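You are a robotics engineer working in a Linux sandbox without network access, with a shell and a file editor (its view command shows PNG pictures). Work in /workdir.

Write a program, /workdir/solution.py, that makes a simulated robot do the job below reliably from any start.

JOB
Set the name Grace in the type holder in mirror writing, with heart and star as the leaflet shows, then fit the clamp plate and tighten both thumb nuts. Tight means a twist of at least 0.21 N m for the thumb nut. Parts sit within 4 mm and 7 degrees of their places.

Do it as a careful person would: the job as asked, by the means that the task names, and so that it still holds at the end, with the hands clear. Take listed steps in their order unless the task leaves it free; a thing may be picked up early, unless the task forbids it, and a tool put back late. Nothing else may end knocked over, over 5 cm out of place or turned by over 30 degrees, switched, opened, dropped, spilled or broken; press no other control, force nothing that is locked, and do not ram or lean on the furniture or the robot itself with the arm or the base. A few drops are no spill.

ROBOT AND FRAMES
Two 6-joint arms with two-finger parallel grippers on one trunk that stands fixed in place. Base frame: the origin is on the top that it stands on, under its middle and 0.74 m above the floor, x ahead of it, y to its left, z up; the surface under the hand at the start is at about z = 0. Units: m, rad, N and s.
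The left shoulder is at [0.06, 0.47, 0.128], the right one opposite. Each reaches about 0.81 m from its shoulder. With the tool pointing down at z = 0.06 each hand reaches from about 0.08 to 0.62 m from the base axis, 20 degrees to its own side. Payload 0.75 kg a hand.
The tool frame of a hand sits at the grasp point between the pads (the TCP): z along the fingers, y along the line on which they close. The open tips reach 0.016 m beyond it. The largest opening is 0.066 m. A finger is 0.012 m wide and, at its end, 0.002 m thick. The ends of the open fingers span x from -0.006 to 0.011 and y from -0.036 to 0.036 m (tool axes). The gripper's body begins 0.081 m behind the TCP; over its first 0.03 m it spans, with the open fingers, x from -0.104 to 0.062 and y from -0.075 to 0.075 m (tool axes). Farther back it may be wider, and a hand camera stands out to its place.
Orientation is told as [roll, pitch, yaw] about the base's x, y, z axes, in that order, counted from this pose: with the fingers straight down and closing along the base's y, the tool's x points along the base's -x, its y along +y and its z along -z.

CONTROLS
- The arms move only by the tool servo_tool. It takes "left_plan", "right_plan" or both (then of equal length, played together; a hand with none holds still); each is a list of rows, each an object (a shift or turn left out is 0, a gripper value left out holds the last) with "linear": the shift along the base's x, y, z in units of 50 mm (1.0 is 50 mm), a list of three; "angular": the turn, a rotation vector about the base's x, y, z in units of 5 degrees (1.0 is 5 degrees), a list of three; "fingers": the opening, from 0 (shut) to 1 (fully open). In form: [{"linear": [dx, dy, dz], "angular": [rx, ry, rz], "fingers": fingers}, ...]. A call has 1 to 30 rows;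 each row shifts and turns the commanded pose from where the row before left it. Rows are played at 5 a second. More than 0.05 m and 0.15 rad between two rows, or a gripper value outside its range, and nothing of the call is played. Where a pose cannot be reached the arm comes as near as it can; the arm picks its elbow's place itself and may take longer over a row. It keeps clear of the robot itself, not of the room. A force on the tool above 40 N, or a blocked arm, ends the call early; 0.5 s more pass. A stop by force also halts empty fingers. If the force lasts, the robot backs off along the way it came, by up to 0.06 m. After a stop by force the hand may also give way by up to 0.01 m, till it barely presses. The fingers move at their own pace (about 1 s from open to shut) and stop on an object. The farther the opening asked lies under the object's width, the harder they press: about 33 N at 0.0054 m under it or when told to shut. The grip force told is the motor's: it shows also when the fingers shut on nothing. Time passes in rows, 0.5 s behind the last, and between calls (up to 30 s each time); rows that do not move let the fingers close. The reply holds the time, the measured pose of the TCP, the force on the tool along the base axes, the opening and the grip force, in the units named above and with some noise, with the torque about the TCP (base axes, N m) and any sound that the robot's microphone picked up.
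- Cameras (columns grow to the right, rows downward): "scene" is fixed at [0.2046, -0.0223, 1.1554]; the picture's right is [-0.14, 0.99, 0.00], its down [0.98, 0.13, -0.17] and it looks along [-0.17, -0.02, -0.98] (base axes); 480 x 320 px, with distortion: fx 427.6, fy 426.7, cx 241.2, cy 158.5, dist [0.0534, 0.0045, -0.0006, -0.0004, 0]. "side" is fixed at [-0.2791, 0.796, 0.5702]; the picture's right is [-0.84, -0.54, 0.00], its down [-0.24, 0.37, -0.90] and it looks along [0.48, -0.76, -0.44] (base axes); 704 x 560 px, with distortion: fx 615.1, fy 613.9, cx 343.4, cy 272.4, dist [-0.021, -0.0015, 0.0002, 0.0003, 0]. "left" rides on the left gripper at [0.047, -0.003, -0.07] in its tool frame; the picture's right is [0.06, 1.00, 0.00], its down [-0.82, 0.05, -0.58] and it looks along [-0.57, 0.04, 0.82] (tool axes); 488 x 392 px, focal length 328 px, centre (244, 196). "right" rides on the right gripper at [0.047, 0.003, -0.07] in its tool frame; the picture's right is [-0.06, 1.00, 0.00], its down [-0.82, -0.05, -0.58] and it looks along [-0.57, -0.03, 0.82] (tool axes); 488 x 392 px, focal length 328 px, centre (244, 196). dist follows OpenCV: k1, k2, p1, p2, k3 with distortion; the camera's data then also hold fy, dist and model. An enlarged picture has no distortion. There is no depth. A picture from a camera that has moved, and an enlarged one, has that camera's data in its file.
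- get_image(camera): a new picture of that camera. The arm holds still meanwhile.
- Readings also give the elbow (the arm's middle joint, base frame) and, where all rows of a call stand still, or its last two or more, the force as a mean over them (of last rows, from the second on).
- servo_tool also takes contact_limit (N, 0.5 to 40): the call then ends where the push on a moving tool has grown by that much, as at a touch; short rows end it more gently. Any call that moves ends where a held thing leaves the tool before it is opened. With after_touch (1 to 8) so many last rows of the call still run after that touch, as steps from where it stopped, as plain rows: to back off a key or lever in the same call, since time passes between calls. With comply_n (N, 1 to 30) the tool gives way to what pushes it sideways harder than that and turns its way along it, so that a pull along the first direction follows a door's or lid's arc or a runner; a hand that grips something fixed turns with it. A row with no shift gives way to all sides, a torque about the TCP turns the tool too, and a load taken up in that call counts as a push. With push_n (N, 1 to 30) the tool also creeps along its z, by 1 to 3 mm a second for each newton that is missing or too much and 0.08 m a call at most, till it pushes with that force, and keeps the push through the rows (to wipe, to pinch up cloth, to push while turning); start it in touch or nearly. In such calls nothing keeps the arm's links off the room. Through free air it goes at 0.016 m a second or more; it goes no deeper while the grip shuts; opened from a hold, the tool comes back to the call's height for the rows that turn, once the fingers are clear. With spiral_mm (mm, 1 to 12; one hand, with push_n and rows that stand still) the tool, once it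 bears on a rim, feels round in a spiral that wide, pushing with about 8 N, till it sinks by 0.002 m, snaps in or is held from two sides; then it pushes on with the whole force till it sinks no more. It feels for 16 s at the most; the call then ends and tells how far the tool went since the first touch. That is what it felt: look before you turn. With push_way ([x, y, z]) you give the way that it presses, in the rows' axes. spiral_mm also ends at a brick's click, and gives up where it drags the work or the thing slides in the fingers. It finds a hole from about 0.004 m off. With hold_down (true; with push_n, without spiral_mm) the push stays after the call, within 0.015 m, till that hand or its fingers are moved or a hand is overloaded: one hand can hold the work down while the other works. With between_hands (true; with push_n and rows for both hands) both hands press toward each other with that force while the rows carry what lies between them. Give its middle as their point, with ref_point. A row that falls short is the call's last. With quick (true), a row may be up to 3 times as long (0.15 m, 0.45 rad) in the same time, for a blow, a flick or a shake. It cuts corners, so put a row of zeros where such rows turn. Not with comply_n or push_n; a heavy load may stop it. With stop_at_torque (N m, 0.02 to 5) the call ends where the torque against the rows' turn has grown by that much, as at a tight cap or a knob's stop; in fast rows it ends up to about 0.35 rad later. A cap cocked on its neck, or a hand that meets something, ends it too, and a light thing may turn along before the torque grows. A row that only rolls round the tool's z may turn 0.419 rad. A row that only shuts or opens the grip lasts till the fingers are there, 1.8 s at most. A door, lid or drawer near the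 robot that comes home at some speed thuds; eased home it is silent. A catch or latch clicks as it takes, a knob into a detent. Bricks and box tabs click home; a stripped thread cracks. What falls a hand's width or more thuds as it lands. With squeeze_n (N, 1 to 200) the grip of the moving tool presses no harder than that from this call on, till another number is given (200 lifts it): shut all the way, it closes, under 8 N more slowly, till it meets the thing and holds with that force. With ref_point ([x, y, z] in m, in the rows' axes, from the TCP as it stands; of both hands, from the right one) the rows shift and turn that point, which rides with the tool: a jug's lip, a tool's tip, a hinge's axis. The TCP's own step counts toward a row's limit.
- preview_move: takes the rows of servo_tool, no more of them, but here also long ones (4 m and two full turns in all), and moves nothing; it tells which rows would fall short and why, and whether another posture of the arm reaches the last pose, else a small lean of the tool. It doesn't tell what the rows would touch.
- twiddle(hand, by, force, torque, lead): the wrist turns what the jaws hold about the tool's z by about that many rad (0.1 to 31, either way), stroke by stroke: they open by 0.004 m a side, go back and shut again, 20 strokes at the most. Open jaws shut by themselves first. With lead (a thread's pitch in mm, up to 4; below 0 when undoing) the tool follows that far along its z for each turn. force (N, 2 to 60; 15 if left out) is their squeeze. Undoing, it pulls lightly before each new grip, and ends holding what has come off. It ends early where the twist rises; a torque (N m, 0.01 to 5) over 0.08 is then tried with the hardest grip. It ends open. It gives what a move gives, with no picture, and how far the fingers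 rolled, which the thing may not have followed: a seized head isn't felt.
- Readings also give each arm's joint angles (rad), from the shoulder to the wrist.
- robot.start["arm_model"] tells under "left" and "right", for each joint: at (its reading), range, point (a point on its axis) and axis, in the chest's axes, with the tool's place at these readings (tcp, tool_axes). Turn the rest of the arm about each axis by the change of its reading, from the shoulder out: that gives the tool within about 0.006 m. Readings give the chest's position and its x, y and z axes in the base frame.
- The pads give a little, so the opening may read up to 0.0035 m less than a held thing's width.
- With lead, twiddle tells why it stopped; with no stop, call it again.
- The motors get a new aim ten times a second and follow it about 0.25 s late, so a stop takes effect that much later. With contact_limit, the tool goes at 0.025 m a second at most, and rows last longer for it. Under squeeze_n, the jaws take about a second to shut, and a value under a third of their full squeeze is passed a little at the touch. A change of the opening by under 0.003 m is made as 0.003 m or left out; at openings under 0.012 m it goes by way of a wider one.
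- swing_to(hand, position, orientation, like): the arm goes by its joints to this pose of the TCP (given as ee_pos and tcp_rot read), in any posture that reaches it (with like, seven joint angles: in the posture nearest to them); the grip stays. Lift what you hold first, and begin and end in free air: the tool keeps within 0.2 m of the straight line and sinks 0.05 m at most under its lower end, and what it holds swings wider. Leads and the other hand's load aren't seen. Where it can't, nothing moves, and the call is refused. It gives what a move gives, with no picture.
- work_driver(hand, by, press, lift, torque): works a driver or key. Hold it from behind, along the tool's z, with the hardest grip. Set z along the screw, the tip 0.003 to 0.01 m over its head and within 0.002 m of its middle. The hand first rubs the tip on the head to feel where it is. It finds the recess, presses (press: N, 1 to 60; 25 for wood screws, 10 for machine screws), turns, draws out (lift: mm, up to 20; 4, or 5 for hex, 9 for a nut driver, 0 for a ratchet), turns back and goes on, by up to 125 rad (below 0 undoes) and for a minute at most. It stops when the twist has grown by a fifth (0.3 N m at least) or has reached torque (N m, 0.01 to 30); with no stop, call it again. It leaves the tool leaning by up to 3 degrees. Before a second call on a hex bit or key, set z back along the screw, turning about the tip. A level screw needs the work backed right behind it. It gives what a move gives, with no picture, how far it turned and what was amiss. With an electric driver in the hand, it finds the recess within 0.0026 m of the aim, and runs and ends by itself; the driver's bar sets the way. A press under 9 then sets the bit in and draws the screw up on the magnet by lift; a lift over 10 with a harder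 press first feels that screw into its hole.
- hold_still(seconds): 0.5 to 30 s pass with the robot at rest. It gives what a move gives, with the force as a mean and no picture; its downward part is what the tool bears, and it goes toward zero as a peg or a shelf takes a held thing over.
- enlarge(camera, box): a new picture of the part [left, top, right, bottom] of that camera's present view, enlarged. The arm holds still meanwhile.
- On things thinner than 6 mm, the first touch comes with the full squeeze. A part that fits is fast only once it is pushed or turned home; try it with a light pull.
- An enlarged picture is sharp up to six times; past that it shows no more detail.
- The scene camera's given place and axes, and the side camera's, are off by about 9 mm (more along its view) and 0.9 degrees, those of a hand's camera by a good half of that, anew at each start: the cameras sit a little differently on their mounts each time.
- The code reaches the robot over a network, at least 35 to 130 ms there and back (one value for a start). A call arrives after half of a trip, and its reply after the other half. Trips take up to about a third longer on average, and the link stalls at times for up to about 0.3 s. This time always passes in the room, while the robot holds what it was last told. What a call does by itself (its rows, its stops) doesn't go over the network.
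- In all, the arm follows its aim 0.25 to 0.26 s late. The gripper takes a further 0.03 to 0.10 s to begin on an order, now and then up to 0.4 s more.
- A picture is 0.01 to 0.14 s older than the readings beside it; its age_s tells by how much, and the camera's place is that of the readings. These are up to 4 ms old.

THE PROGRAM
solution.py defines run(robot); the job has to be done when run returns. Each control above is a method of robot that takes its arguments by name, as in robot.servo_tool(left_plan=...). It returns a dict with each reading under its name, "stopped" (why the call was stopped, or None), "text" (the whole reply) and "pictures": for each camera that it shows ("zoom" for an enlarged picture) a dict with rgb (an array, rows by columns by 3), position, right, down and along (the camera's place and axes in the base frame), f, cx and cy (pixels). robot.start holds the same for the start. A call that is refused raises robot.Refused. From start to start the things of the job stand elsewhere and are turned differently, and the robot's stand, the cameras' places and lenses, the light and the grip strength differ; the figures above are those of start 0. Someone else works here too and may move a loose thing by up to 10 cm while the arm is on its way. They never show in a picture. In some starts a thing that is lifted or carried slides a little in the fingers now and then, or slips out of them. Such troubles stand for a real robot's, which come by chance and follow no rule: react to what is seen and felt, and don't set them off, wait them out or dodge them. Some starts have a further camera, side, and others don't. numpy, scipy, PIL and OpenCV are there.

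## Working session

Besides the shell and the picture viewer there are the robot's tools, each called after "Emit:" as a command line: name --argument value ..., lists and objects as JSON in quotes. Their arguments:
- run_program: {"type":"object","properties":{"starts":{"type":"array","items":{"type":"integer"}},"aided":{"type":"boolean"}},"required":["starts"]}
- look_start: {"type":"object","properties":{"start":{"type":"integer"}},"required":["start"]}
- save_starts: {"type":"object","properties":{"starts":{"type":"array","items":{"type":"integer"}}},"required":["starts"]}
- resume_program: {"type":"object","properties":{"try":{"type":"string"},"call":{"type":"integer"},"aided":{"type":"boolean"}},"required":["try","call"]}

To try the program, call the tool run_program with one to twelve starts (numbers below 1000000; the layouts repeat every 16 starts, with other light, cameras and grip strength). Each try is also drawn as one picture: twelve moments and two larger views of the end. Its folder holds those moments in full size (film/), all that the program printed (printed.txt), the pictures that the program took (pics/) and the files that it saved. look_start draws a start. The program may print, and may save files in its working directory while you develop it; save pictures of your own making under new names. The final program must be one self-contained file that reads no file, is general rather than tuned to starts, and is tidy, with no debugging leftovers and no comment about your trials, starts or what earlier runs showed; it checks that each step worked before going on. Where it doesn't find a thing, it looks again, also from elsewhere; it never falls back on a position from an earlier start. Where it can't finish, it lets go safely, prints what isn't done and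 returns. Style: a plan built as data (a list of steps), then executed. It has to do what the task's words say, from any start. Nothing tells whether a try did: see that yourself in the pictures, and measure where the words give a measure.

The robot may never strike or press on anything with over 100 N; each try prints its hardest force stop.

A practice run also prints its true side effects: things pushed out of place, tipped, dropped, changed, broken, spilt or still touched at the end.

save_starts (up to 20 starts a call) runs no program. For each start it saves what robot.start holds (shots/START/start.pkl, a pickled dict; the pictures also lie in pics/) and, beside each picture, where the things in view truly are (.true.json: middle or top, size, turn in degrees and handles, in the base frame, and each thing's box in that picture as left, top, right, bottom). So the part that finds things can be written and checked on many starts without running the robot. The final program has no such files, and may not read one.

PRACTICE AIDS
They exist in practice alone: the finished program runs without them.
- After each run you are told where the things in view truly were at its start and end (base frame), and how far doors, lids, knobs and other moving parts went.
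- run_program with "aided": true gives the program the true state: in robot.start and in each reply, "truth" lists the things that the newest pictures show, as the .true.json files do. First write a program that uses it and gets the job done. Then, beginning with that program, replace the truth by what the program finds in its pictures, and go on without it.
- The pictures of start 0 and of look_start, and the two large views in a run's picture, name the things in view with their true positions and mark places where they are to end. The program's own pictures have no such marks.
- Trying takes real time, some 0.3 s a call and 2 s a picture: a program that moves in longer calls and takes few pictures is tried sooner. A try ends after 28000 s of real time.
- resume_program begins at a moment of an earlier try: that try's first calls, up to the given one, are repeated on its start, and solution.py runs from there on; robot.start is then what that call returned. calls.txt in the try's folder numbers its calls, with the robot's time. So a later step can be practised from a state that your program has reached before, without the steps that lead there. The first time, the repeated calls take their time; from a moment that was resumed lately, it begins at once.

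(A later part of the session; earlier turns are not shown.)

View /workdir/tmp/a.png

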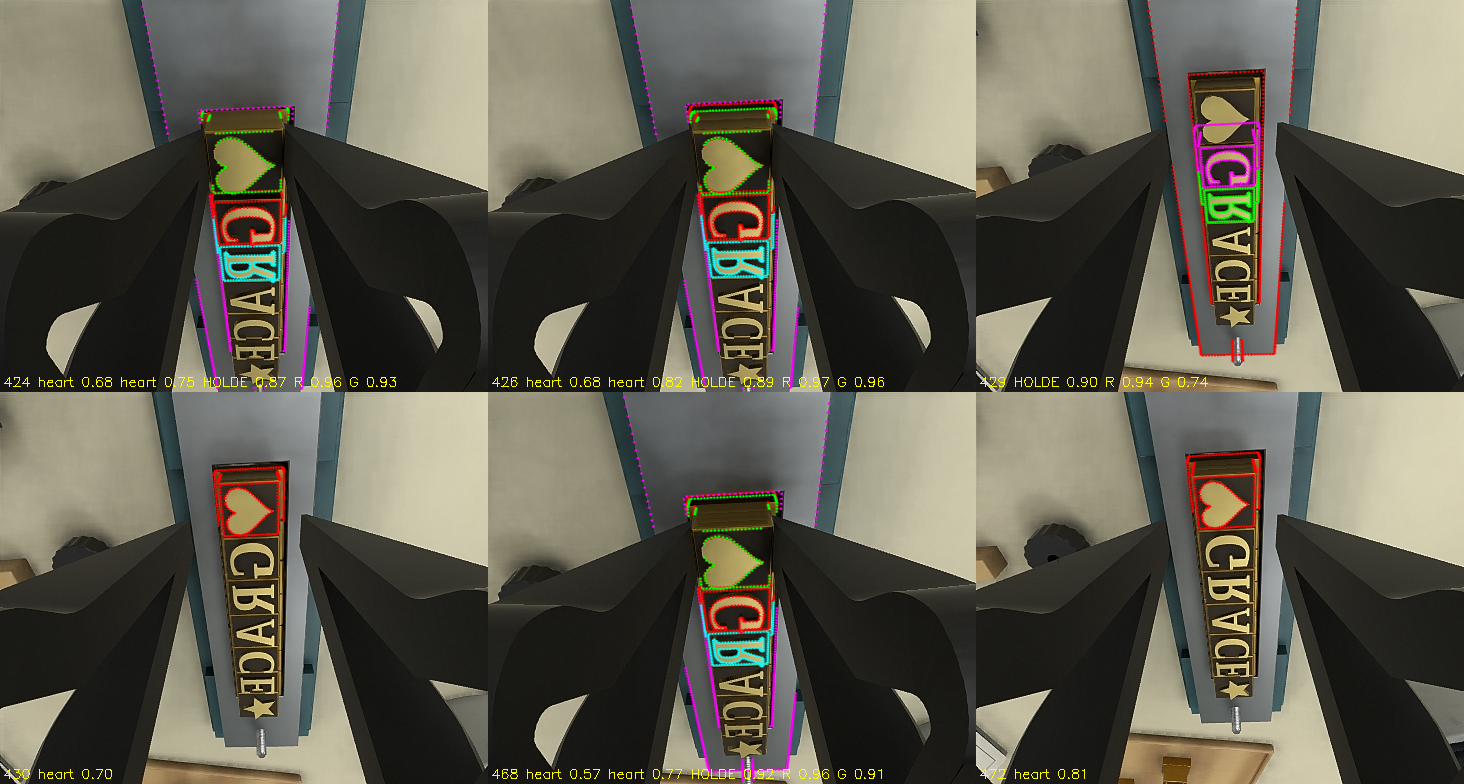

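```bash
cd /workdir && cat src/10_geometry.py src/20_shapes.py src/30_vision.py
```

```text
import math
from collections import namedtuple
from contextlib import suppress
from itertools import product

import cv2
import numpy as np
from scipy.linalg import block_diag
from scipy.spatial.transform import Rotation

MM = 1e-3
DEG = math.pi / 180
X, Y, Z = np.eye(3)


# ------------------------------------------------------------------ poses (4 x 4 matrices)

def frame(turn=np.eye(3), place=(0, 0, 0)):
    pose = np.eye(4)
    pose[:3, :3], pose[:3, 3] = turn, place
    return pose


def shift(x=0.0, y=0.0, z=0.0):
    return frame(place=(x, y, z))


def spin(axis, angle):
    return frame(Rotation.from_rotvec(np.multiply(axis, angle)).as_matrix())


def level(place, yaw):
    """The pose of something that stands upright."""
    return shift(*place) @ spin(Z, yaw)


def twist(step):
    """The pose made of a shift and a rotation vector."""
    return frame(Rotation.from_rotvec(step[3:]).as_matrix(), step[:3])


def untwist(pose):
    return np.r_[pose[:3, 3], Rotation.from_matrix(pose[:3, :3]).as_rotvec()]


def invert(pose):
    return frame(pose[:3, :3].T, -pose[:3, :3].T @ pose[:3, 3])


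def apply(pose, points):
    return np.asarray(points) @ pose[:3, :3].T + pose[:3, 3]


def gap(start, end):
    """Shift and rotation vector from one pose to another, along the outer axes."""
    return np.r_[end[:3, 3] - start[:3, 3], Rotation.from_matrix(end[:3, :3] @ start[:3, :3].T).as_rotvec()]


def apart(one, other):
    return math.dist(one[:3, 3], other[:3, 3])


def moved(pose, step):
    """The pose after a shift and a turn along the outer axes."""
    return frame(Rotation.from_rotvec(step[3:]).as_matrix() @ pose[:3, :3], pose[:3, 3] + step[:3])


def squared(axes):
    """The rotation matrix nearest to these three axes."""
    u, _, v = np.linalg.svd(np.transpose(axes))
    return u @ v


def yaw_of(pose):
    return math.atan2(pose[1, 0], pose[0, 0])


def unit(vectors):
    return vectors / (np.linalg.norm(vectors, axis=-1, keepdims=True) + 1e-12)


def spread(xyz, rpy):
    """The covariance of a pose, from standard deviations in millimetres and degrees."""
    return np.diag(np.r_[np.multiply(xyz, MM) * np.ones(3), np.multiply(rpy, DEG) * np.ones(3)] ** 2)


# ------------------------------------------------------------------ edge models

# An edge is a row of sample points. Each holds its place, the normals of the two faces that meet there, the mix
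# of colours that rises across it toward the second normal (zero: any change), and whether it shows only as outline.
ANY, DARK, BRIGHT = np.zeros(3), np.ones(3) / 1.7, -np.ones(3) / 1.7
BRASS, GLYPH, INLAY = np.array([(-0.4, -0.4, 0.8), (0, 0, -1), (0.8, 0.6, 0)])


def edge(start, end, first, second, tone, outline, pitch):
    count = max(1, round(math.dist(start, end) / pitch))
    places = np.linspace(start, end, 2 * count + 1)[1::2]
    return np.c_[places, np.tile(np.r_[first, second, tone, outline], (count, 1))]


def sides_of(polygon):
    """Ends and outward normal of each side of a counter-clockwise polygon."""
    for a, b in zip(polygon, np.roll(polygon, -1, axis=0)):
        yield a, b, unit(np.array([b[1] - a[1], a[0] - b[0], 0]))


def rim(polygon, z, tone, pitch, outline=False, face=Z):
    return np.vstack([edge((*a, z), (*b, z), face, out, tone, outline, pitch) for a, b, out in sides_of(polygon)])


def uprights(polygon, low, high, tone, pitch):
    sides = list(sides_of(polygon))
    return np.vstack([edge((*a, low), (*a, high), before[2], out, tone, True, pitch)
                      for before, (a, _, out) in zip(np.roll(np.array(sides, object), 1, axis=0), sides)])


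def prism(polygon, low, high, tone, pitch):
    """The outline of an upright prism."""
    return np.vstack([rim(polygon, high, tone, pitch, True), rim(polygon, low, tone, pitch, True, -Z),
                      uprights(polygon, low, high, tone, pitch)])


def oblong(length, width):
    return np.array([(-1, -1), (1, -1), (1, 1), (-1, 1)]) * (length / 2, width / 2)


def ring(radius, x=0.0, corners=24):
    angles = np.arange(corners) * 2 * math.pi / corners
    return np.c_[x + radius * np.cos(angles), radius * np.sin(angles)]


def block(length, width, low, high, x=0.0, y=0.0):
    return np.array([(x - length / 2, y - width / 2, low), (x + length / 2, y + width / 2, high)])


def walls(outer, inner, low, high):
    """Four blocks round an oblong opening."""
    end, side = (outer[0] - inner[0]) / 2, (outer[1] - inner[1]) / 2
    return ([block(end, outer[1], low, high, x=s * (inner[0] + end) / 2) for s in (-1, 1)]
            + [block(outer[0], side, low, high, y=s * (inner[1] + side) / 2) for s in (-1, 1)])


class Shape:
    """A thing's edges and solid blocks, which lie at `rest` in its own frame.
    `top` is the level at which it is searched for, `enough` the share of its edges by which it is recognised."""

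    def __init__(self, edges, blocks=(), top=0.0, grain=MM, rest=np.eye(4), enough=0.55):
        table = np.vstack(edges)
        self.points, self.tone, self.outline = apply(rest, table[:, :3]), table[:, 9:12], table[:, 12] > 0
        self.first, self.second = (table[:, i:i + 3] @ rest[:3, :3].T for i in (3, 6))
        self.ways = unit(np.cross(self.first, self.second))
        self.blocks, self.top, self.grain, self.rest = np.reshape(blocks, (-1, 2, 3)), top, grain, rest
        self.radius, self.enough = np.linalg.norm(self.points[:, :2], axis=1).max(), enough

    def hides(self, pose, points, eye=(0, 0, 0)):
        """Which points lie behind the thing, or in it, when it has this pose."""
        points, eye = (apply(invert(pose @ self.rest), each) for each in (points, eye))
        ray = np.where(abs(eye - points) < 1e-9, 1e-9, eye - points)[:, None]
        low, high = ((self.blocks[:, side] + inset - points[:, None]) / ray for side, inset in ((0, 0.15 * MM), (1, -0.15 * MM)))
        enter, leave = np.minimum(low, high).max(2), np.maximum(low, high).min(2)
        return ((enter < leave) & (leave > 0) & (enter < 1)).any(1)

    def visible(self, eye):
        """The indices of the edge points that show from the eye."""
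        ray = eye - self.points
        one, two = (self.first * ray).sum(1) > 0, (self.second * ray).sum(1) > 0
        index = np.flatnonzero(np.where(self.outline, one != two, one | two))
        return index[~self.hides(np.eye(4), self.points[index], eye)]


def tipped(points, angle):
    """The pose of a thing made of these points that is turned about its y and touches the ground."""
    return shift(z=-apply(spin(Y, angle), points)[:, 2].min()) @ spin(Y, angle)

# ------------------------------------------------------------------ pictures

Fit = namedtuple("Fit", "pose share count information")


class View:
    """One picture as a pinhole camera. Poses given to it are in that camera's frame."""

    def __init__(self, shot):
        self.rgb, self.focal = shot["rgb"], shot["f"]
        self.centre = np.array([shot["cx"], shot["cy"]]) - 0.5
        if "dist" in shot:
            lens = [np.array([[shot["f"], 0, self.centre[0]], [0, f, self.centre[1]], [0, 0, 1]])
                    for f in (shot["fy"], shot["f"])]
            self.rgb = cv2.undistort(self.rgb, lens[0], np.array(shot["dist"], float), None, lens[1])
        self.told = frame(squared([shot["right"], shot["down"], shot["along"]]), shot["position"])
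        self.image = cv2.GaussianBlur(self.rgb.astype(np.float32), (0, 0), 0.8)
        self.clear = np.zeros(self.rgb.shape[:2], np.uint8)
        self.clear[3:-3, 3:-3] = 1

    def project(self, points):
        return points[..., :2] / np.maximum(points[..., 2:], 5 * MM) * self.focal + self.centre

    def blank(self, points):
        """Leave out the part of the picture that a convex body covers."""
        hull = cv2.convexHull(np.clip(self.project(points), -2e4, 2e4).astype(np.int32))
        cv2.fillConvexPoly(self.clear, hull, 0)
        cv2.polylines(self.clear, [hull], True, 0, 7)

    def sample(self, pixels, layer=None):
        pixels = np.clip(pixels, -9, 9999).astype(np.float32)
        return cv2.remap(self.image if layer is None else layer, pixels[..., 0], pixels[..., 1], cv2.INTER_LINEAR)

    def shows(self, pixels):
        cells = np.clip(np.round(pixels), 0, np.array(self.clear.shape[::-1]) - 1).astype(int)
        return self.clear[cells[..., 1], cells[..., 0]] > 0

    def trace(self, shape, pose, screens=()):
        """Index, pixel and outward normal of each edge point of the shape that this picture should show."""
        eye = invert(pose)[:3, 3]
        index = shape.visible(eye)
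        points = apply(pose, shape.points[index])
        keep = self.shows(self.project(points))
        for other, place in screens:
            keep &= ~other.hides(place, points)
        index, points = index[keep], points[keep]
        across = np.cross(shape.points[index] - eye, shape.ways[index])
        across *= np.sign((across * shape.second[index]).sum(1))[:, None]
        return index, self.project(points), unit((across @ pose[:3, :3].T)[:, :2])

    def edges_near(self, pixels, normals, tones, reach):
        """How far along each normal the clearest edge lies, and its strength."""
        steps = np.arange(-reach - 1, reach + 1.1, 0.5)
        line = pixels[:, None] + normals[:, None] * steps[:, None]
        aside = normals[:, None, ::-1] * (1.5, -1.5)
        colours = sum(self.sample(line + k * aside) for k in (-1, 0, 1)) / 3
        rise = colours[:, 2:] - colours[:, :-2]
        strength = np.where(tones.any(1)[:, None], np.einsum("ijk,ik->ij", rise, tones), np.linalg.norm(rise, axis=2))
        strength = strength / (colours.mean((1, 2))[:, None] + 40) * self.shows(line[:, 1:-1])
        before, peak, after = strength[:, :-2], strength[:, 1:-1], strength[:, 2:]
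        merit = np.sqrt(np.maximum(peak, 0)) * (peak >= before) * (peak >= after)
        best = np.arange(len(pixels)), (merit * np.exp(-0.5 * (steps[2:-2] / reach) ** 2)).argmax(1)
        bend = np.minimum(before[best] - 2 * peak[best] + after[best], -1e-9)
        return steps[2:-2][best[1]] + np.clip((before[best] - after[best]) / bend / 4, -0.5, 0.5), merit[best] ** 2

    def flatten(self, plane, size, grain):
        """The picture as it lies on the xy plane of a frame, and where it is clear."""
        corner = plane @ shift(*(1 - np.array(size)) / 2 * grain)
        rays = np.c_[corner[:3, :2] * grain, corner[:3, 3]]
        onto = np.r_[self.focal * rays[:2] + np.outer(self.centre, rays[2]), rays[2:]]
        ahead = np.add.outer(rays[2, 1] * np.arange(size[1]), rays[2, 0] * np.arange(size[0])) > -rays[2, 2]
        blur = 0.4 * grain * self.focal / np.linalg.norm(plane[:3, 3])
        image = cv2.GaussianBlur(self.image, (0, 0), blur) if blur > 0.7 else self.image
        return (cv2.warpPerspective(image, onto, size, flags=cv2.WARP_INVERSE_MAP | cv2.INTER_LINEAR),
                (cv2.warpPerspective(self.clear, onto, size, flags=cv2.WARP_INVERSE_MAP) > 0) & ahead)


FAINTEST_EDGE = 0.018


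def fit(shape, view, guess, doubt, screens=(), reach=1.5 * MM, start=None):
    """Lay the shape's edges on those of the picture. `doubt` is the guess's covariance along the shape's own axes;
    `screens` are (shape, pose) pairs of things that may stand in front; `reach` is how far off the start may be."""
    pose, firmness = guess if start is None else start, np.linalg.inv(doubt)
    for stage in (1, 0.6, 0.35, 0.2, 0.1, 0):
        index, pixels, normals = view.trace(shape, pose, screens)
        if len(index) < 12:
            return Fit(guess, 0.0, 0, np.zeros((6, 6)))
        own = shape.points[index]
        span = np.clip(stage * reach * view.focal / np.median(apply(pose, own)[:, 2]), 2, 30)
        offset, strength = view.edges_near(pixels, normals, shape.tone[index], round(span))
        lines = (normals * (pixels - view.centre)).sum(1) + offset
        weight = (strength > FAINTEST_EDGE) * np.minimum(strength / (4 * FAINTEST_EDGE), 1)
        for narrowing in (1, 0.6, 0.4, 0.3):
            points = apply(pose, own)
            along = (normals * points[:, :2]).sum(1) * view.focal / points[:, 2]
            slope = np.c_[normals * view.focal, -along] / points[:, 2:] @ pose[:3, :3]
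            slope, miss = np.c_[slope, np.cross(own, slope)], lines - along
            trust = weight / (1 + (miss / (narrowing * span)) ** 2) ** 2 * min(1, 100 / len(own)) / (span / 2) ** 2
            information = slope.T * trust @ slope
            pull = slope.T @ (trust * miss) - firmness @ untwist(invert(guess) @ pose)
            pose = pose @ twist(np.linalg.solve(information + firmness, pull))
    count = int(((abs(miss) < 1) & (weight > 0)).sum())
    return Fit(pose, count / len(index), count, information)


def edge_maps(colours, clear):
    """Direction of the edges in a flattened picture: as rise of brightness, and doubled for edges of any kind."""
    gx, gy = (cv2.Sobel(np.log(colours + 20), cv2.CV_32F, *order) / 8 for order in ((1, 0), (0, 1)))
    rise = np.dstack([gx.mean(2), gy.mean(2)])
    doubled = np.dstack([(gx * gx - gy * gy).mean(2), (2 * gx * gy).mean(2)])
    maps = np.dstack([rise / (np.linalg.norm(rise, axis=2, keepdims=True) + 0.04),
                      doubled / (np.linalg.norm(doubled, axis=2, keepdims=True) + 0.02 ** 2)])
    return maps * cv2.erode(clear.astype(np.uint8), np.ones((3, 3), np.uint8))[..., None]


def search(shape, view, guess, radius, variants, screens=(), keep=4):
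    """The poses that match best when the variants of the guess slide over its plane by up to the radius."""
    plane = guess @ shift(z=shape.top)
    half = math.ceil(1.15 * shape.radius / shape.grain)
    slide = math.ceil(radius / shape.grain)
    maps = edge_maps(*view.flatten(plane, (2 * (half + slide) + 1,) * 2, shape.grain))
    eye, peaks = invert(plane)[:3, 3], []
    for pose in variants:
        index = shape.visible(invert(pose)[:3, 3])
        index = index[shape.points[index, 2] > shape.top - 0.3 * shape.radius]
        for other, place in screens:
            index = index[~other.hides(place, apply(pose, shape.points[index]))]
        onto = invert(plane) @ pose
        rays = apply(onto, shape.points[index]) - eye
        across = np.cross(rays, shape.ways[index] @ onto[:3, :3].T)
        nx, ny = unit(across[:, :2] * np.sign((across * (shape.second[index] @ onto[:3, :3].T)).sum(1))[:, None]).T
        sign = np.sign(shape.tone[index].sum(1))
        marks = np.c_[sign * nx, sign * ny, (sign == 0) * (nx * nx - ny * ny), (sign == 0) * 2 * nx * ny]
        cells = np.round((eye - rays * eye[2] / rays[:, 2:])[:, :2] / shape.grain).astype(int) + half
        inside = ((cells >= 0) & (cells <= 2 * half)).all(1)
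        stencil = np.zeros((2 * half + 1, 2 * half + 1, 4), np.float32)
        np.add.at(stencil, (cells[inside, 1], cells[inside, 0]), marks[inside] / max(len(index), 1))
        scores = cv2.matchTemplate(maps, cv2.GaussianBlur(stencil, (0, 0), 0.7), cv2.TM_CCORR)
        for _ in range(2):
            _, score, _, cell = cv2.minMaxLoc(scores)
            peaks.append((score, plane @ shift(*(np.subtract(cell, slide) * shape.grain)) @ onto))
            cv2.circle(scores, cell, 4, -1, -1)
    return sorted(peaks, key=lambda peak: -peak[0])[:keep]


def variants_of(shape, guess, turn, roll, rise):
    """The guess turned about its z and its x, and moved along the line of sight, by up to these amounts."""
    def steps(limit, step):
        count = math.ceil(limit / step - 0.5)
        return np.linspace(-limit, limit, 2 * count + 1) if count > 0 else [0.0]
    fineness = 2.2 * shape.grain / shape.radius
    top = apply(guess, shape.top * Z)
    return [shift(*(unit(top) * depth)) @ guess @ spin(Z, yaw) @ spin(X, tilt) for yaw in steps(turn, fineness)
            for tilt in steps(roll, 13 * DEG) for depth in steps(rise, 2 * fineness * np.linalg.norm(top))]


def locate(shape, view, guess, doubt, screens=()):
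    """The best fit of the shape anywhere that the doubt about the guess allows."""
    sigma = np.sqrt(np.diag(doubt))
    radius, reach = 3 * np.linalg.norm(sigma[:3]) / 1.4, 2.5 * shape.grain
    if radius <= reach:
        return fit(shape, view, guess, doubt, screens, radius)
    variants = variants_of(shape, guess, min(2.5 * sigma[5], math.pi), 2 * sigma[3], 2 * sigma[2])
    starts = [guess] + [pose for _, pose in search(shape, view, guess, radius, variants, screens)]
    fits = [fit(shape, view, guess, doubt, screens, reach, start) for start in starts]
    fits += [fit(shape, view, guess, doubt, screens, reach, found.pose) for found in fits if found.share > 0.4]
    return max(fits, key=lambda found: found.count)
```

```bash
cd /workdir && cut -c1-200 src/40_parts.py; cat src/70_survey.py; cat dev/lib.py dev/show.py | head -70
```

```text
# ------------------------------------------------------------------ the parts

# Each type's face seen from above, in tenths of a millimetre: the outline, then its holes.
GLYPHS = {
    "A": "-16,82 -68,-67 -70,-69 -80,-72 -80,-81 -16,-82 -13,-79 -15,-72 -31,-69 -17,-30 -15,-28 37,-28 40,-29 "
         "52,-69 34,-72 34,-82 42,-82 80,-82 80,-72 69,-69 68,-66 16,81 / 10,54 13,51 33,-10 34,-14 -10,-14 "
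         "-12,-12",
    "B": "66,82 -18,82 -36,77 -46,70 -51,64 -55,52 -55,33 -46,16 -30,6 -43,3 -58,-6 -65,-21 -66,-35 -64,-51 "
         "-59,-61 -49,-72 -36,-78 -16,-82 66,-80 66,-74 65,-71 50,-68 48,66 49,69 65,72 66,75 / 13,-2 15,-8 "
         "15,-65 11,-67 -17,-67 -25,-60 -30,-50 -32,-29 -29,-17 -24,-9 -13,-2 / -10,67 -1,68 14,68 15,14 13,12 "
         "-4,12 -11,14 -16,18 -20,26 -21,43 -19,59",
    "C": "-64,75 -67,71 -67,38 -65,35 -56,35 -54,59 -39,66 -17,69 0,66 12,60 21,50 28,33 30,17 31,-10 28,-31 "
         "21,-49 8,-62 -6,-68 -29,-68 -50,-61 -55,-56 -59,-32 -61,-30 -69,-31 -69,-71 -54,-76 -35,-80 -4,-82 "
         "21,-77 41,-67 59,-48 69,-20 69,9 66,27 62,41 53,56 37,71 10,81 -25,82",
    "E": "-54,81 -54,43 -52,40 -45,40 -41,65 -38,67 9,68 12,66 12,9 -22,9 -26,25 -35,26 -36,-24 -26,-24 -23,-7 "
         "10,-6 12,-65 10,-68 -45,-67 -47,-64 -53,-36 -62,-36 -61,-80 -59,-82 61,-82 62,-78 62,-72 45,-69 "
         "45,67 62,72 62,80 60,82",
    "G": "-57,73 -57,70 -58,36 -48,36 -45,55 -42,59 -22,68 1,69 15,65 22,60 29,53 36,37 40,18 40,-11 35,-38 "
         "25,-56 13,-65 0,-68 -14,-68 -28,-64 -28,-22 -28,-19 -12,-16 -10,-14 -11,-7 -76,-6 -76,-16 -62,-19 "
         "-62,-71 -34,-79 5,-82 29,-78 50,-67 65,-49 73,-30 75,-14 76,3 73,26 68,41 59,57 40,73 17,81 0,82 "
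         "-25,81",
    "K": "82,80 11,82 11,75 13,72 28,69 30,7 -33,68 -22,73 -22,81 -70,81 -70,72 -54,70 -15,31 -7,22 -69,-68 "
         "-82,-72 -82,-81 -35,-82 11,-13 18,-4 30,-15 29,-67 9,-72 9,-82 82,-82 82,-72 65,-69 64,-65 63,68 "
         "66,69 82,72",
    "R": "73,82 -6,82 -24,77 -39,68 -47,54 -50,40 -49,22 -42,3 -24,-10 -58,-69 -73,-72 -73,-81 -29,-82 5,-17 "
         "8,-13 21,-12 24,-14 24,-67 22,-69 7,-72 6,-80 9,-82 72,-82 72,-72 57,-69 56,67 58,69 72,72 / -8,65 "
         "3,68 22,68 24,66 24,3 21,1 -2,2 -10,7 -15,13 -18,29 -18,47 -15,58",
    "heart": "55,82 33,82 29,81 10,69 0,51 -2,53 -11,69 -30,82 -55,81 -71,69 -77,63 -85,38 -76,10 -57,-14 -12,-59 "
             "0,-79 13,-57 56,-15 77,9 85,39 77,65",
    "star": "-89,20 -87,17 -40,-21 -56,-83 0,-50 55,-82 56,-79 41,-21 89,18 25,25 1,81 -2,78 -25,25",
}
TYPE_FOOT, TYPE_BODY, TYPE_SHOULDER, TYPE_NECK, TYPE_HEIGHT = np.multiply((26, 20.8, 7, 21.2, 23), MM)
HOLDER_SIZE, HOLDER_LEVEL = (231 * MM, 48.4 * MM), 26 * MM
SLOT_SIZE, SLOT_DEPTH = (127 * MM, 27.5 * MM), 8 * MM
STUD_OFFSET, STUD_RADIUS, STUD_HEIGHT = 97.5 * MM, 3 * MM, 16 * MM
PLATE_SIZE, PLATE_WINDOW, PLATE_HEIGHT = (230.7 * MM, 43.7 * MM), (129.6 * MM, 22.7 * MM), 5 * MM
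NUT_RADIUS, HUB_RADIUS, NUT_HUB, NUT_HEIGHT = np.multiply((14, 7, 5, 16), MM)
CASE_FLOOR, FINGER_TIP = 5 * MM, 16.75 * MM


def type_shape(glyph):
    """Origin under the foot, x along the row, y toward the top of the letter."""
    loops = [np.array([corner.split(",") for corner in loop.split()], float) * MM / 10 for loop in glyph.split("/")]
    width = np.ptp(loops[0][:, 0]) + 2.6 * MM
    foot, body = oblong(width, TYPE_FOOT), oblong(width, TYPE_BODY)
    feet = prism(foot, 0, TYPE_SHOULDER, BRASS, MM)
    edges = [rim(loop, TYPE_HEIGHT, GLYPH, MM) for loop in loops]
    edges += [rim(oblong(width - 1.2 * MM, TYPE_BODY - 1.2 * MM), TYPE_NECK, INLAY, MM),
              uprights(body, TYPE_SHOULDER, TYPE_NECK, BRASS, MM),
              feet[(feet[:, 2] < TYPE_SHOULDER) | (abs(feet[:, 1]) > TYPE_BODY / 2)]]
    shape = Shape(edges, [block(width, TYPE_FOOT, 0, TYPE_SHOULDER), block(width, TYPE_BODY, 0, TYPE_NECK)],
                  TYPE_HEIGHT, 0.6 * MM)
    shape.width, shape.loops = width, loops
    return shape


def holder_shape():
    """Origin in the middle of the top face, x toward the handle."""
    edges = [rim(oblong(*HOLDER_SIZE), 0, ANY, 2 * MM), rim(oblong(*SLOT_SIZE)[::-1], 0, ANY, 1.5 * MM)]
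    for x in (-STUD_OFFSET, STUD_OFFSET):
        edges.append(uprights(ring(STUD_RADIUS, x), MM, STUD_HEIGHT - MM, ANY, MM))
    cradle, handle = block(244 * MM, 61 * MM, -26 * MM, -10 * MM), block(125 * MM, 22 * MM, -20 * MM, -MM, x=178 * MM)
    return Shape(edges, walls(HOLDER_SIZE, SLOT_SIZE, -20 * MM, 0) + [cradle, handle], 0, 1.5 * MM)


def plate_shape():
    """Origin in the middle of the lower face, x along its length."""
    sill = rim(oblong(*PLATE_WINDOW)[::-1], 0, DARK, 2 * MM, True, -Z)
    edges = [prism(oblong(*PLATE_SIZE), 0, PLATE_HEIGHT, DARK, 2 * MM), sill[abs(sill[:, 1]) < 10 * MM],
             rim(oblong(*PLATE_WINDOW)[::-1], PLATE_HEIGHT, ANY, 2 * MM)]
    edges += [rim(ring(3.7 * MM, x, 12)[::-1], PLATE_HEIGHT, ANY, 2 * MM) for x in (-STUD_OFFSET, STUD_OFFSET)]
    return Shape(edges, walls(PLATE_SIZE, PLATE_WINDOW, 0, PLATE_HEIGHT), PLATE_HEIGHT, 1.5 * MM)


def nut_drawing():
    """A nut's edges and blocks. Origin under the hub."""
    chamfer = 0.7 * MM
    lobes, low, high = ring(1, corners=36) * np.tile([[NUT_RADIUS], [NUT_RADIUS - chamfer]], (18, 1)), NUT_HUB, NUT_HEIGHT
    edges = [rim(lobes, high - chamfer, -GLYPH, MM, True), rim(lobes, low + chamfer, ANY, MM, True, -Z),
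             uprights(ring(NUT_RADIUS - chamfer / 2), low + chamfer, high - chamfer, ANY, MM),
             rim(ring(3.3 * MM)[::-1], high, BRIGHT, MM)]
    blocks = [block(26.6 * MM * math.cos(angle), 26.6 * MM * math.sin(angle), low, high) for angle in (0.3, 0.62, 0.95, 1.27)]
    return edges, blocks


def fallen_shape(edges, blocks, middle, turn, angle):
    """A thing that was turned about its z and has tipped toward -x. Origin on the ground under the point of its axis
    that lies at `middle`."""
    rest, points = spin(Z, turn) @ shift(z=-middle), np.vstack(edges)[:, :3]
    rest = tipped(apply(rest, points), -angle) @ rest
    return Shape(edges, blocks, apply(rest, points)[:, 2].max() / 2, 0.7 * MM, rest, enough=0.45)


def fallen_type(shape, turn, angle):
    foot, body = oblong(shape.width, TYPE_FOOT), oblong(shape.width, TYPE_BODY)
    feet = prism(foot, 0, TYPE_SHOULDER, BRASS, MM)
    edges = [rim(body, TYPE_NECK, ANY, MM, True), uprights(body, TYPE_SHOULDER, TYPE_NECK, BRASS, MM),
             feet[(feet[:, 2] < TYPE_SHOULDER) | (abs(feet[:, 1]) > TYPE_BODY / 2)]]
    return fallen_shape(edges, shape.blocks, 16 * MM, turn, angle)


def fallen_nut(angle):
    edges, blocks = nut_drawing()
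    edges += [rim(ring(HUB_RADIUS), 0, ANY, MM, True, -Z), uprights(ring(HUB_RADIUS), 0, NUT_HUB, ANY, MM),
              rim(ring(3.3 * MM)[::-1], 0, BRIGHT, MM, face=-Z)]
    return fallen_shape(edges, blocks + [block(10 * MM, 10 * MM, 0, NUT_HUB)], 10.5 * MM, 0, angle)


def stud_shape():
    """What shows of a stud above the plate. Origin at its foot."""
    edges = [uprights(ring(STUD_RADIUS), PLATE_HEIGHT + MM, STUD_HEIGHT - 4 * MM, BRIGHT, 0.3 * MM),
             rim(ring(2 * MM), STUD_HEIGHT, ANY, MM)]
    return Shape(edges, (), STUD_HEIGHT, 0.5 * MM)


def finger_shape(opening):
    """The outline of both fingers as their own camera sees it, in the tool's frame."""
    eye, edges = np.array([47, 0, -70]) * MM, []
    for side in (-1, 1):
        for start, end, outward, pitch in (((7, 0, 16.75), (-1, 0, 16.75), -side * Y, 0.5),
                                           ((-3, 0.25, 14.3), (-24.2, 6.15, -44), -side * Y, 2),
                                           ((8.5, 4.2, 12.4), (14.1, 15.9, -15), X + Z, 1.5)):
            a, b = (np.multiply(point, (MM, side * MM, MM)) + side * opening / 2 * Y for point in (start, end))
            normal = unit(np.cross(b - a, eye - a))
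            facing = np.cross(normal, unit(b - a))
            edges.append(edge(a, b, facing * np.sign(facing @ (eye - a)), normal * np.sign(normal @ outward),
                              DARK, False, pitch * MM))
    return Shape(edges)


def finger_bodies(opening):
    """Corners of the convex bodies that make up the fingers, in the tool's frame."""
    blade = [(7.9, 0, 17), (-2.1, 0, 17), (8.3, 3.8, 13.4), (-24, 6, -44), (18, 24, -34), (-24, 30, -44), (18, 6, -40)]
    root = [(x, y, z) for x in (-10, 23) for y in (5, 45) for z in (-37, -50)]
    return [np.multiply(body, (MM, side * MM, MM)) + side * opening / 2 * Y for side in (-1, 1) for body in (blade, root)]


TYPES = {name: type_shape(glyph) for name, glyph in GLYPHS.items()}
HOLDER, PLATE, NUT, STUD = holder_shape(), plate_shape(), Shape(*nut_drawing(), NUT_HEIGHT, 0.8 * MM), stud_shape()


# ------------------------------------------------------------------ finding things on the table

CHART, CHART_SIZE = shift(0.2, 0, 24 * MM), (280, 420)
COARSE, FINE = 3 * MM, 0.75 * MM

# How things look from above: each area has its colour, its outline and the outline of what is left out of it.
SKETCHES = {
    "holder": [("red", oblong(70 * MM, 14 * MM) + (195 * MM, 0), None),
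               ("teal", oblong(250 * MM, 68 * MM), oblong(*HOLDER_SIZE))],
    "plate": [("blue", oblong(*PLATE_SIZE), oblong(*PLATE_WINDOW)),
              ("not blue", oblong(120 * MM, 12 * MM), None),
              ("not blue", oblong(250 * MM, 62 * MM), oblong(*PLATE_SIZE))],
    "nut": [("black", ring(12 * MM), None), ("ground", ring(25 * MM), ring(18 * MM)),
            ("not black", ring(22 * MM), ring(17 * MM))],
    "type": [("not ground", ring(9 * MM), None), ("ground", ring(31 * MM), ring(23 * MM))],
    "fallen type": [("brass", ring(9 * MM), None), ("not brass", ring(19 * MM), ring(15 * MM))],
    "fallen nut": [("black", ring(6 * MM), None), ("not black", ring(21 * MM), ring(16 * MM))],
}


def enlargements(robot, camera, whole, pose):
    """Enlarged pictures that together show what the whole view, from this pose, holds of the working area."""
    size = np.array(whole.clear.shape[::-1])
    count = math.ceil(np.clip(pose[2, 3] / whole.focal / FINE, 3, 5))
    x, y = np.meshgrid(*(np.linspace(-0.47, 0.47, 24) * cells * COARSE for cells in CHART_SIZE))
    pixels = whole.project(apply(invert(pose) @ CHART, np.dstack([x, y, 0 * x]).reshape(-1, 3)))
    for tile in np.unique(pixels[whole.shows(pixels)] * count // size, axis=0):
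        corners = np.clip(np.array([tile, tile + 1]) * size / count + [[-2], [2]], 0, size)
        yield View(robot.enlarge(camera=camera, box=corners.round().astype(int).ravel().tolist())["pictures"]["zoom"])


def paint(size, grain, outer, inner=None):
    """A square mask of the area between two outlines."""
    mask = np.zeros((size, size), np.uint8)
    for outline, value in ((outer, 255), (inner, 0)):
        if outline is not None:
            cv2.fillPoly(mask, [np.round((outline / grain + (size - 1) / 2) * 16).astype(np.int32)], value, shift=4)
    return mask.astype(np.float32) / 255


def face_of(name):
    """A type's top as a small picture: the bright glyph on its dark ground, with a grey margin."""
    outline, *holes = TYPES[name].loops
    ground, glyph = (paint(192, FINE / 6, shape) for shape in (oblong(TYPES[name].width - MM, TYPE_BODY - MM), outline))
    face = 0.45 * (1 - ground) + glyph - sum(paint(192, FINE / 6, hole) for hole in holes)
    return cv2.GaussianBlur(cv2.resize(face, (32, 32), interpolation=cv2.INTER_AREA), (0, 0), 0.7)


class Chart:
    """Pictures taken from one camera pose, laid flat on the table, with a map for each kind of colour."""

    def __init__(self, views, camera):
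        self.eye, size = camera[:3, 3], tuple(round(cells * COARSE / FINE) for cells in CHART_SIZE)
        self.image = np.zeros((*size[::-1], 3), np.float32)
        for view in views:
            image, clear = view.flatten(invert(camera) @ CHART, size, FINE)
            self.image[clear] = image[clear]
        logs = np.log(cv2.resize(self.image, CHART_SIZE, interpolation=cv2.INTER_AREA) + 8)
        colours = np.dstack([logs[..., 0] - logs[..., 1], logs[..., 2] - logs[..., 1], logs.mean(2)])
        self.places = self.place_of(np.dstack(np.meshgrid(*map(np.arange, CHART_SIZE))))
        shown = colours[..., 2] > math.log(9)
        middle = colours[shown & (self.places[..., 0] < 0.35)]
        red, blue, light = np.moveaxis(colours - np.median(middle[middle[:, 2] >= np.median(middle[:, 2])], axis=0), 2, 0)
        kinds = {"table": (abs(red) < 0.06) & (blue > -0.08) & (blue < 0.045) & (light > -0.75),
                 "wood": (red > 0.09) & (red < 0.3) & (blue < -0.08) & (blue > -0.36) & (light > -0.9),
                 "red": (red > 0.45) & (blue > -0.15), "teal": (red < -0.16) & (blue < -0.9 * red),
                 "blue": (blue - red > 0.3) & (blue > 0.2) & (blue > -0.9 * red),
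                 "brass": (red > 0) & (blue < -0.55)}
        kinds["black"] = (light < -0.85) & (blue > -0.03) & ~kinds["teal"] & ~kinds["blue"]
        kinds["ground"] = kinds["table"] | kinds["wood"]
        kinds.update({"not " + kind: ~mask for kind, mask in kinds.items()})
        self.kinds = {kind: (mask & shown).astype(np.float32) for kind, mask in kinds.items()}
        self.holder = list(self.matches("holder", np.arange(180) * 2 * DEG, 0.2, 1))

    @staticmethod
    def place_of(cells):
        flat = (np.asarray(cells) - (np.array(CHART_SIZE) - 1) / 2) * COARSE
        return apply(CHART, np.insert(flat, 2, 0, axis=-1))

    def share(self, kind, outer, inner, yaw=0.0):
        """For each cell, how much of this area round it has this kind of colour."""
        turned = [None if outline is None else outline @ spin(Z, -yaw)[:2, :2] for outline in (outer, inner)]
        mask = paint(2 * math.ceil(abs(turned[0]).max() / COARSE) + 1, COARSE, *turned)
        return cv2.filter2D(self.kinds[kind], -1, mask / mask.sum(), borderType=cv2.BORDER_CONSTANT)

    def matches(self, sketch, yaws, least, most):
        """Cell and yaw of the best matches with a sketch."""
        scores = np.array([np.prod([self.share(*area, yaw) for area in SKETCHES[sketch]], axis=0) for yaw in yaws])
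        best = scores.max(0)
        for _ in range(most):
            _, score, _, (column, row) = cv2.minMaxLoc(best)
            if score < least:
                return
            cv2.circle(best, (column, row), 8, 0, -1)
            yield np.array([column, row]), yaws[scores[:, row, column].argmax()]

    def stand(self, cell, yaw, floor, height):
        """The pose of a thing whose top, at this height over its floor, shows in this cell."""
        ray = self.place_of(cell) - self.eye
        return level(self.eye + ray * (floor + height - self.eye[2]) / ray[2] - height * Z, yaw)

    def floor_at(self, cell):
        column, row = np.round(cell).astype(int)
        return CASE_FLOOR * (self.share("wood", ring(28 * MM), ring(18 * MM))[row, column] > 0.4)

    def holders(self):
        return [self.stand(*match, HOLDER_LEVEL, -10 * MM) for match in self.holder]

    def plates(self):
        return [self.stand(*match, 8 * MM, PLATE_HEIGHT) for match in self.matches("plate", np.arange(90) * 2 * DEG, 0.35, 1)]

    def patches(self, sketch, least, most):
        """The places of small things that match a sketch."""
        return [self.stand(cell, 90 * DEG, self.floor_at(cell), 13 * MM) for cell, _ in self.matches(sketch, [0.0], least, most)]

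    def types(self):
        """The pose of each type, told from the others by its glyph."""
        faces, bright, readings = {name: face_of(name) for name in TYPES}, self.image[..., :2].sum(2), []
        cells = [(cell, 0.7) for cell, _ in self.matches("type", [0.0], 0.35, 24)]
        cells += [(cell + spin(Z, yaw)[:2, :2] @ offset * MM / COARSE, 0.8) for cell, yaw in self.holder
                  for offset in product(range(-110, 111, 20), (-12, 12))]
        for cell, least in cells:
            tries = []
            for yaw in np.arange(72) * 5 * DEG:
                turn = spin(Z, yaw)[:2, :2]
                corner = (cell + 0.5) * COARSE / FINE - 0.5 - turn @ (31.5, 31.5)
                patch = cv2.warpAffine(bright, np.c_[turn, corner], (64, 64), flags=cv2.WARP_INVERSE_MAP | cv2.INTER_LINEAR)
                for name, face in faces.items():
                    _, score, _, at = cv2.minMaxLoc(cv2.matchTemplate(patch, face, cv2.TM_CCOEFF_NORMED))
                    tries.append((score - least, name, yaw, cell + turn @ np.subtract(at, 16) * FINE / COARSE))
            readings.append(max(tries, key=lambda entry: entry[0]))
        self.readings = readings
        return {name: self.stand(cell, yaw, self.floor_at(cell), TYPE_HEIGHT)
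                for margin, name, yaw, cell in sorted(readings, key=lambda entry: entry[0]) if margin > 0}

    def way_out(self, pose):
        """The direction in which most of the open ground near a thing lies."""
        offsets = (self.places - pose[:3, 3]) * (1, 1, 0)
        ground = self.kinds["wood" if abs(pose[2, 3] - CASE_FLOOR) < 3 * MM else "table"] > 0
        return unit(offsets[ground & (np.linalg.norm(offsets, axis=2) < 55 * MM)].sum(0))

    def free_spot(self, shoulders, enough):
        """A place on the bare table that these arms reach well, with enough room if possible, and that room."""
        bare = cv2.medianBlur(self.kinds["table"].astype(np.uint8), 3)
        room = cv2.distanceTransform(bare, cv2.DIST_L2, 5) * COARSE
        from_trunk = np.linalg.norm(self.places[..., :2], axis=2) - 0.1
        stretch = np.max([np.linalg.norm(self.places - shoulder, axis=2) for shoulder in shoulders], axis=0)
        strain = 0.1 * abs(stretch - 0.36) + np.maximum(stretch - (REACH - 40 * MM), 0)
        merit = np.minimum(np.minimum(room, from_trunk), enough) - strain - (self.places[..., 0] < 0.1)
        row, column = np.unravel_index(merit.argmax(), merit.shape)
        return self.stand((column, row), -90 * DEG, 0, 0), room[row, column]
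import sys,os,glob,json,pickle,time
sys.path.insert(0,'/workdir/dev')
for _f in sorted(glob.glob('/workdir/src/*.py')): exec(compile(open(_f).read(),_f,'exec'))
from mont import mont
np.set_printoptions(precision=2,suppress=True,linewidth=200)
def shot(f):
    j=json.load(open(f[:-4]+'.json')); j['rgb']=np.ascontiguousarray(cv2.imread(f)[:,:,::-1]); return j
def load(f):
    v=View(shot(f)); v.name=f; return v
def draw(v,items,scale=1,text='',screens=()):
    im=cv2.resize(np.ascontiguousarray(v.rgb[:,:,::-1]),None,fx=scale,fy=scale,interpolation=cv2.INTER_CUBIC)
    for k,(sh,pose) in enumerate(items):
        _,px,n=v.trace(sh,pose,screens)
        for u in px: cv2.circle(im,tuple(np.round(((u+.5)*scale-.5)*16).astype(int)),11,[(0,0,255),(0,255,0),(255,0,255),(255,255,0)][k%4],-1,cv2.LINE_AA,4)
    cv2.putText(im,text,(3,im.shape[0]-6),0,.45,(0,255,255),1); return im
def mmdeg(v): return np.r_[v[:3]*1e3,np.degrees(v[3:])]
# python3 dev/show.py RUN [first last [scale cols]] : list fits; overlay pictures
from lib import *
def getshape(n): return SHAPES[n] if n in SHAPES else globals()[n]
def loadrun(d):
    L,N=pickle.load(open(d+'/log.pkl','rb')); F=[f for f in sorted(glob.glob(d+'/pics/*.png'),key=lambda f:int(os.path.basename(f).split('_')[0])) if not os.path.basename(f).startswith('000')]
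    I=[i for i,l in enumerate(L) if l[0] in('get_image','enlarge') and 'refused' not in l[2]]
    return L,[n for n in N if isinstance(n,dict) and n['kind']=='fit'],dict(zip(I,F[-len(I):]))
if __name__=='__main__':
    d=glob.glob('runs/'+sys.argv[1]+'*')[0]; L,N,P=loadrun(d); a,b=(int(sys.argv[2]),int(sys.argv[3])) if len(sys.argv)>3 else (0,9999)
    sc=float(sys.argv[4]) if len(sys.argv)>4 else 1; cols=int(sys.argv[5]) if len(sys.argv)>5 else 4; ims=[]
    for i in sorted(P):
        if not a<=i<=b: continue
        v=load(P[i]); ns=[n for n in N if n['call']==i]
        if ns: v.clear=cv2.imdecode(ns[0]['clear'],0)
        im=cv2.resize(np.ascontiguousarray(v.rgb[:,:,::-1]),None,fx=sc,fy=sc,interpolation=cv2.INTER_CUBIC)
        for k,n in enumerate(ns):
            f=Fit(*n['fit']); print(i,n['shape'],round(f.share,2),f.count,mmdeg(untwist(invert(n['guess'])@f.pose)),'sig',mmdeg(np.sqrt(np.diag(n['doubt']))).round(1),round(n['cpu'],1))
            _,px,_=v.trace(getshape(n['shape']),f.pose,[(getshape(s),p) for s,p in n['screens']])
            for u in px: cv2.circle(im,tuple(np.round(((u+.5)*sc-.5)*16).astype(int)),10,[(0,0,255),(0,255,0),(255,0,255),(255,255,0)][k%4],-1,cv2.LINE_AA,4)
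        cv2.putText(im,'%d '%i+' '.join('%s %.2f'%(n['shape'],n['fit'][1]) for n in ns[:5]),(3,im.shape[0]-6),0,.45,(0,255,255),1); ims.append(im)
    if ims: mont(ims[:16],'tmp/a.png',cols,1)
```

```bash
cd /workdir && python3 dev/show.py 042_start117 426 430; grep -h "check " runs/042*/trace.txt runs/034*/trace.txt runs/033*/trace.txt | grep -v plate | sed 's/.*check//' | awk '{print}' | sort | head -100 | cut -c1-70 | paste - - 
```

```text
426 heart 0.68 105 [-0.1  -0.03 -0.04 -0.03  0.22 -0.13] sig [0.4 0.2 0.4 1.  1.8 1.4] 0.0
426 heart 0.82 120 [-2.32 -0.13 -0.25 -0.5   5.22 -0.04] sig [2.5 1.3 2.5 1.  6.  3.5] 0.2
426 HOLDER 0.89 235 [-0.08 -0.17  0.15  0.05  0.01  0.01] sig [0.4 0.4 0.4 0.2 0.2 0.2] 0.0
426 R 0.97 206 [-0.09  0.08  0.14 -0.02 -0.02 -0.  ] sig [0.3 0.2 0.3 0.2 0.3 0.2] 0.0
426 G 0.96 175 [-0.06  0.02  0.01 -0.01 -0.01 -0.01] sig [0.3 0.2 0.2 0.3 0.3 0.3] 0.0
429 HOLDER 0.9 373 [-0.28 -0.12 -0.08 -0.04  0.04 -0.05] sig [0.4 0.4 0.4 0.3 0.2 0.2] 0.0
429 R 0.94 203 [ 0.22  0.   -0.26  0.02  0.11  0.  ] sig [0.3 0.2 0.3 0.2 0.3 0.2] 0.0
429 G 0.74 203 [ 0.08 -0.01 -0.08 -0.01  0.08 -0.01] sig [0.3 0.2 0.3 0.3 0.3 0.3] 0.0
430 heart 0.7 167 [ 1.34  0.06 -0.11 -0.47  2.55 -0.14] sig [0.8 0.8 1.1 1.5 1.5 1.5] 0.1
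 A [ 0.1  0.4  0.4 -0.2 -0.5  0. ] A0.83	 A [ 0.2  0.1  0.4 -0.3 -0.5  0.1] A0.83
 A [ 0.2  0.3  0.3 -0.4 -0.5  0.1] A0.81	 A [ 0.2  0.4  0.5 -0.3 -0.4 -0. ] A0.84
 A [ 0.2  0.6  0.5 -0.4 -0.4 -0.1] A0.84	 A [ 0.2  0.6 -0.9 -0.2  0.   0.1] A0.84
 A [ 0.3  0.4  0.2 -0.3 -0.4  0.1] A0.82	 A [ 0.3  0.5  0.5  0.1 -0.7 -0.1] A0.84
 A [ 0.3  0.7 -0.9  0.1  0.1  0.2] A0.79	 A [ 0.4  0.3 -1.3  0.1  0.1  0. ] A0.82
 A [ 0.4  0.4  0.3 -0.3 -0.5 -0.1] A0.84	 A [ 0.4  0.7 -1.2  0.1 -0.  -0. ] A0.84
 A [ 0.5  0.7 -0.7 -0.2  0.2  0.4] A0.82	 A [-0.   0.5 -1.2  0.3  0.1  0.1] A0.84
 C [ 0.2  0.6 -0.7 -0.2 -0.   0.1] C0.79	 C [ 0.3  0.2  0.3 -0.7 -0.5  0.2] C0.83
 C [ 0.3  0.4  0.2 -0.4 -0.6 -0. ] C0.80	 C [ 0.3  0.4  0.4 -0.1 -0.4 -0.2] C0.80
 C [ 0.3  0.4  0.6 -0.2 -0.4  0.1] C0.80	 C [ 0.3  0.7 -1.2  0.2  0.2  0.1] C0.79
 C [ 0.3  0.8 -1.   0.2 -0.1  0.1] C0.80	 C [ 0.4  0.2  0.4 -0.5 -0.6  0.1] C0.83
 C [ 0.4  0.4  0.6 -0.1 -0.6 -0.1] C0.80	 C [ 0.4  0.7 -0.8  0.5  0.   0. ] C0.78
 C [ 0.4  0.8 -0.9  0.3  0.2  0.1] C0.79	 C [ 0.5  0.3  0.6 -0.4 -0.5 -0.1] C0.81
 C [ 0.5  0.6  0.4 -0.2 -0.6 -0.1] C0.81	 C [ 0.5 -0.   0.5  0.2 -0.8 -0. ] C0.78
 C [-0.8  0.8 -0.7 -0.3  0.2  0.2] C0.79	 E [ 0.2  0.3  0.3 -0.6 -0.3  0. ] E0.82
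 E [ 0.2  0.5  0.4 -0.1 -0.5 -0.1] E0.86	 E [ 0.3  0.1 -1.1  0.2  0.3  0.3] E0.83
 E [ 0.5  0.3  0.4 -0.6 -0.4  0.1] E0.82	 E [ 0.5  0.3  0.6 -0.2 -0.4  0.1] E0.83
 E [ 0.5  0.4  0.1 -0.4 -0.6  0.1] E0.84	 E [ 0.5  0.4  0.2 -0.5 -0.4  0.1] E0.83
 E [ 0.5  0.4  0.4 -0.5 -0.4 -0. ] E0.83	 E [ 0.5  0.4  0.5 -0.4 -0.4 -0. ] E0.82
 E [ 0.5  0.6  0.1 -0.6 -0.2  0.2] E0.83	 E [ 0.5 -0.2  0.5  0.3 -0.8 -0. ] E0.83
 E [ 0.6  0.2  0.2 -0.6 -0.5  0.2] E0.84	 E [ 0.6  0.2 -0.7 -0.2  0.1  0.3] E0.80
 E [ 0.6  0.8 -0.9  0.2 -0.   0.2] E0.83	 E [ 0.6  0.8 -1.   0.2  0.3  0.1] E0.83
 E [ 0.8  0.7 -0.8  0.3  0.1  0.2] E0.80	 G [ 0.   0.4  0.  -0.3 -0.6  0.2] G0.84
 G [ 0.1  0.3  0.3 -0.5 -0.5  0. ] G0.84	 G [ 0.1  0.4  0.2 -0.3 -0.6  0. ] G0.86
 G [ 0.1  0.4  0.4 -0.1 -0.3 -0.1] G0.82	 G [ 0.1  0.4  0.5 -0.1 -0.5  0. ] G0.81
 G [ 0.3  0.7 -1.2  0.2 -0.   0.1] G0.86	 G [ 0.4  0.6 -0.7 -0.4  0.2  0. ] G0.80
 G [ 0.4 -0.1 -1.3  0.2  0.1  0.2] G0.85	 G [-0.1  0.8 -0.9  0.4 -0.  -0.1] G0.80
 G [-0.2  0.7 -0.6 -0.1  0.   0.3] G0.81	 G [-0.2  0.8 -1.1  0.1  0.   0.2] G0.84
 G [-0.9  0.7 -0.6 -0.2 -0.2  0.1] G0.81	 G [-1.7  0.3  0.1  0.1 -0.9  0.1] G0.86
 R [ 0.2  0.1  0.3 -0.2 -0.4 -0.1] R0.80	 R [ 0.2  0.4  0.3 -0.1 -0.5 -0.1] R0.84
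 R [ 0.2  0.5  0.3 -0.2 -0.6 -0. ] R0.84	 R [ 0.2  0.8 -1.2  0.1 -0.1 -0.1] R0.85
 R [ 0.3  0.1 -0.7 -0.3  0.2  0.2] R0.80	 R [ 0.3  0.3 -1.3  0.3  0.1  0.1] R0.85
 R [ 0.3  0.4  0.1 -0.5 -0.6  0. ] R0.83	 R [ 0.4  0.  -0.  -0.4 -0.8  0.1] R0.84
 R [ 0.4  0.4  0.4 -0.4 -0.6 -0.1] R0.85	 R [ 0.5  0.7 -1.2  0.1  0.1  0. ] R0.84
 R [ 0.5 -0.1  0.4  0.1 -0.8 -0.1] R0.82	 R [ 0.6  0.6 -0.4 -0.   0.1  0. ] R0.78
 R [ 0.6  0.9 -1.   0.4 -0.   0.2] R0.82	 heart [ 0.1  0.4 -1.5  0.  -0.4  0.3] he0.84
 heart [ 0.3  0.7 -0.9  0.3  0.9  0.1] he0.73	 heart [ 0.5  0.3  0.2 -0.3  0.7  0. ] he0.82
 heart [ 0.7  0.5 -0.6 -0.6  1.6  0.5] he0.77	 heart [-0.4  0.4 -0.   0.1 -0.2  0. ] he0.74
 heart [-0.4  0.7 -1.1 -0.4  2.4 -0.3] he0.74	 heart [-0.5  0.4  0.2 -0.2  0.   0. ] he0.81
 heart [-1.   0.6 -1.  -0.   1.6  0.1] he0.80	 heart [-1.3  0.2 -0.3 -0.5  2.6 -0.3] he0.70
 heart [-1.3  0.4 -0.1 -0.2  2.4 -0.3] he0.70	 heart [-1.3  0.4 -0.6 -0.4  2.2 -0.1] he0.72
 heart [-1.5  0.3 -0.4 -0.3  3.  -0.3] he0.70	 heart [-1.7  0.8 -0.8 -0.2  0.1  0. ] he0.73
 star [ 0.1  0.2  0.5 -0.4 -0.2 -0.1] st0.81	 star [ 0.2  0.3  0.6 -0.8 -0.3 -0. ] st0.85
 star [ 0.4  0.4  0.8 -0.6 -0.4 -0. ] st0.83	 star [ 0.4  0.5  0.6 -0.4 -0.4 -0.2] st0.82
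 star [ 0.5  0.4  0.6 -0.3 -0.1 -0.1] st0.86	 star [ 0.5 -0.2  0.9 -0.5 -0.1  0.1] st0.86
 star [ 0.6  0.3  0.5 -0.6  0.1  0. ] st0.85	 star [ 0.7  0.2  0.9 -0.9 -0.2  0. ] st0.81
 star [ 0.7  0.3  0.9 -0.3  0.1  0.3] st0.78	 star [ 0.8  0.4  0.9 -0.1 -0.3  0. ] st0.83
 star [-0.2  0.1  0.8  0.  -0.8 -0.2] st0.82	 star [-0.2  0.6 -0.7  0.2  0.6  0.1] st0.85
 star [-0.6  0.6 -0.4 -0.   0.3 -0. ] st0.84	 star [-0.6  0.9 -0.7  0.4  0.4 -0. ] st0.84
 star [-0.7  0.6 -0.5 -0.2 -0.  -0.1] st0.85	 star [-1.1  0.7 -0.7  0.4  0.   0.1] st0.82
```

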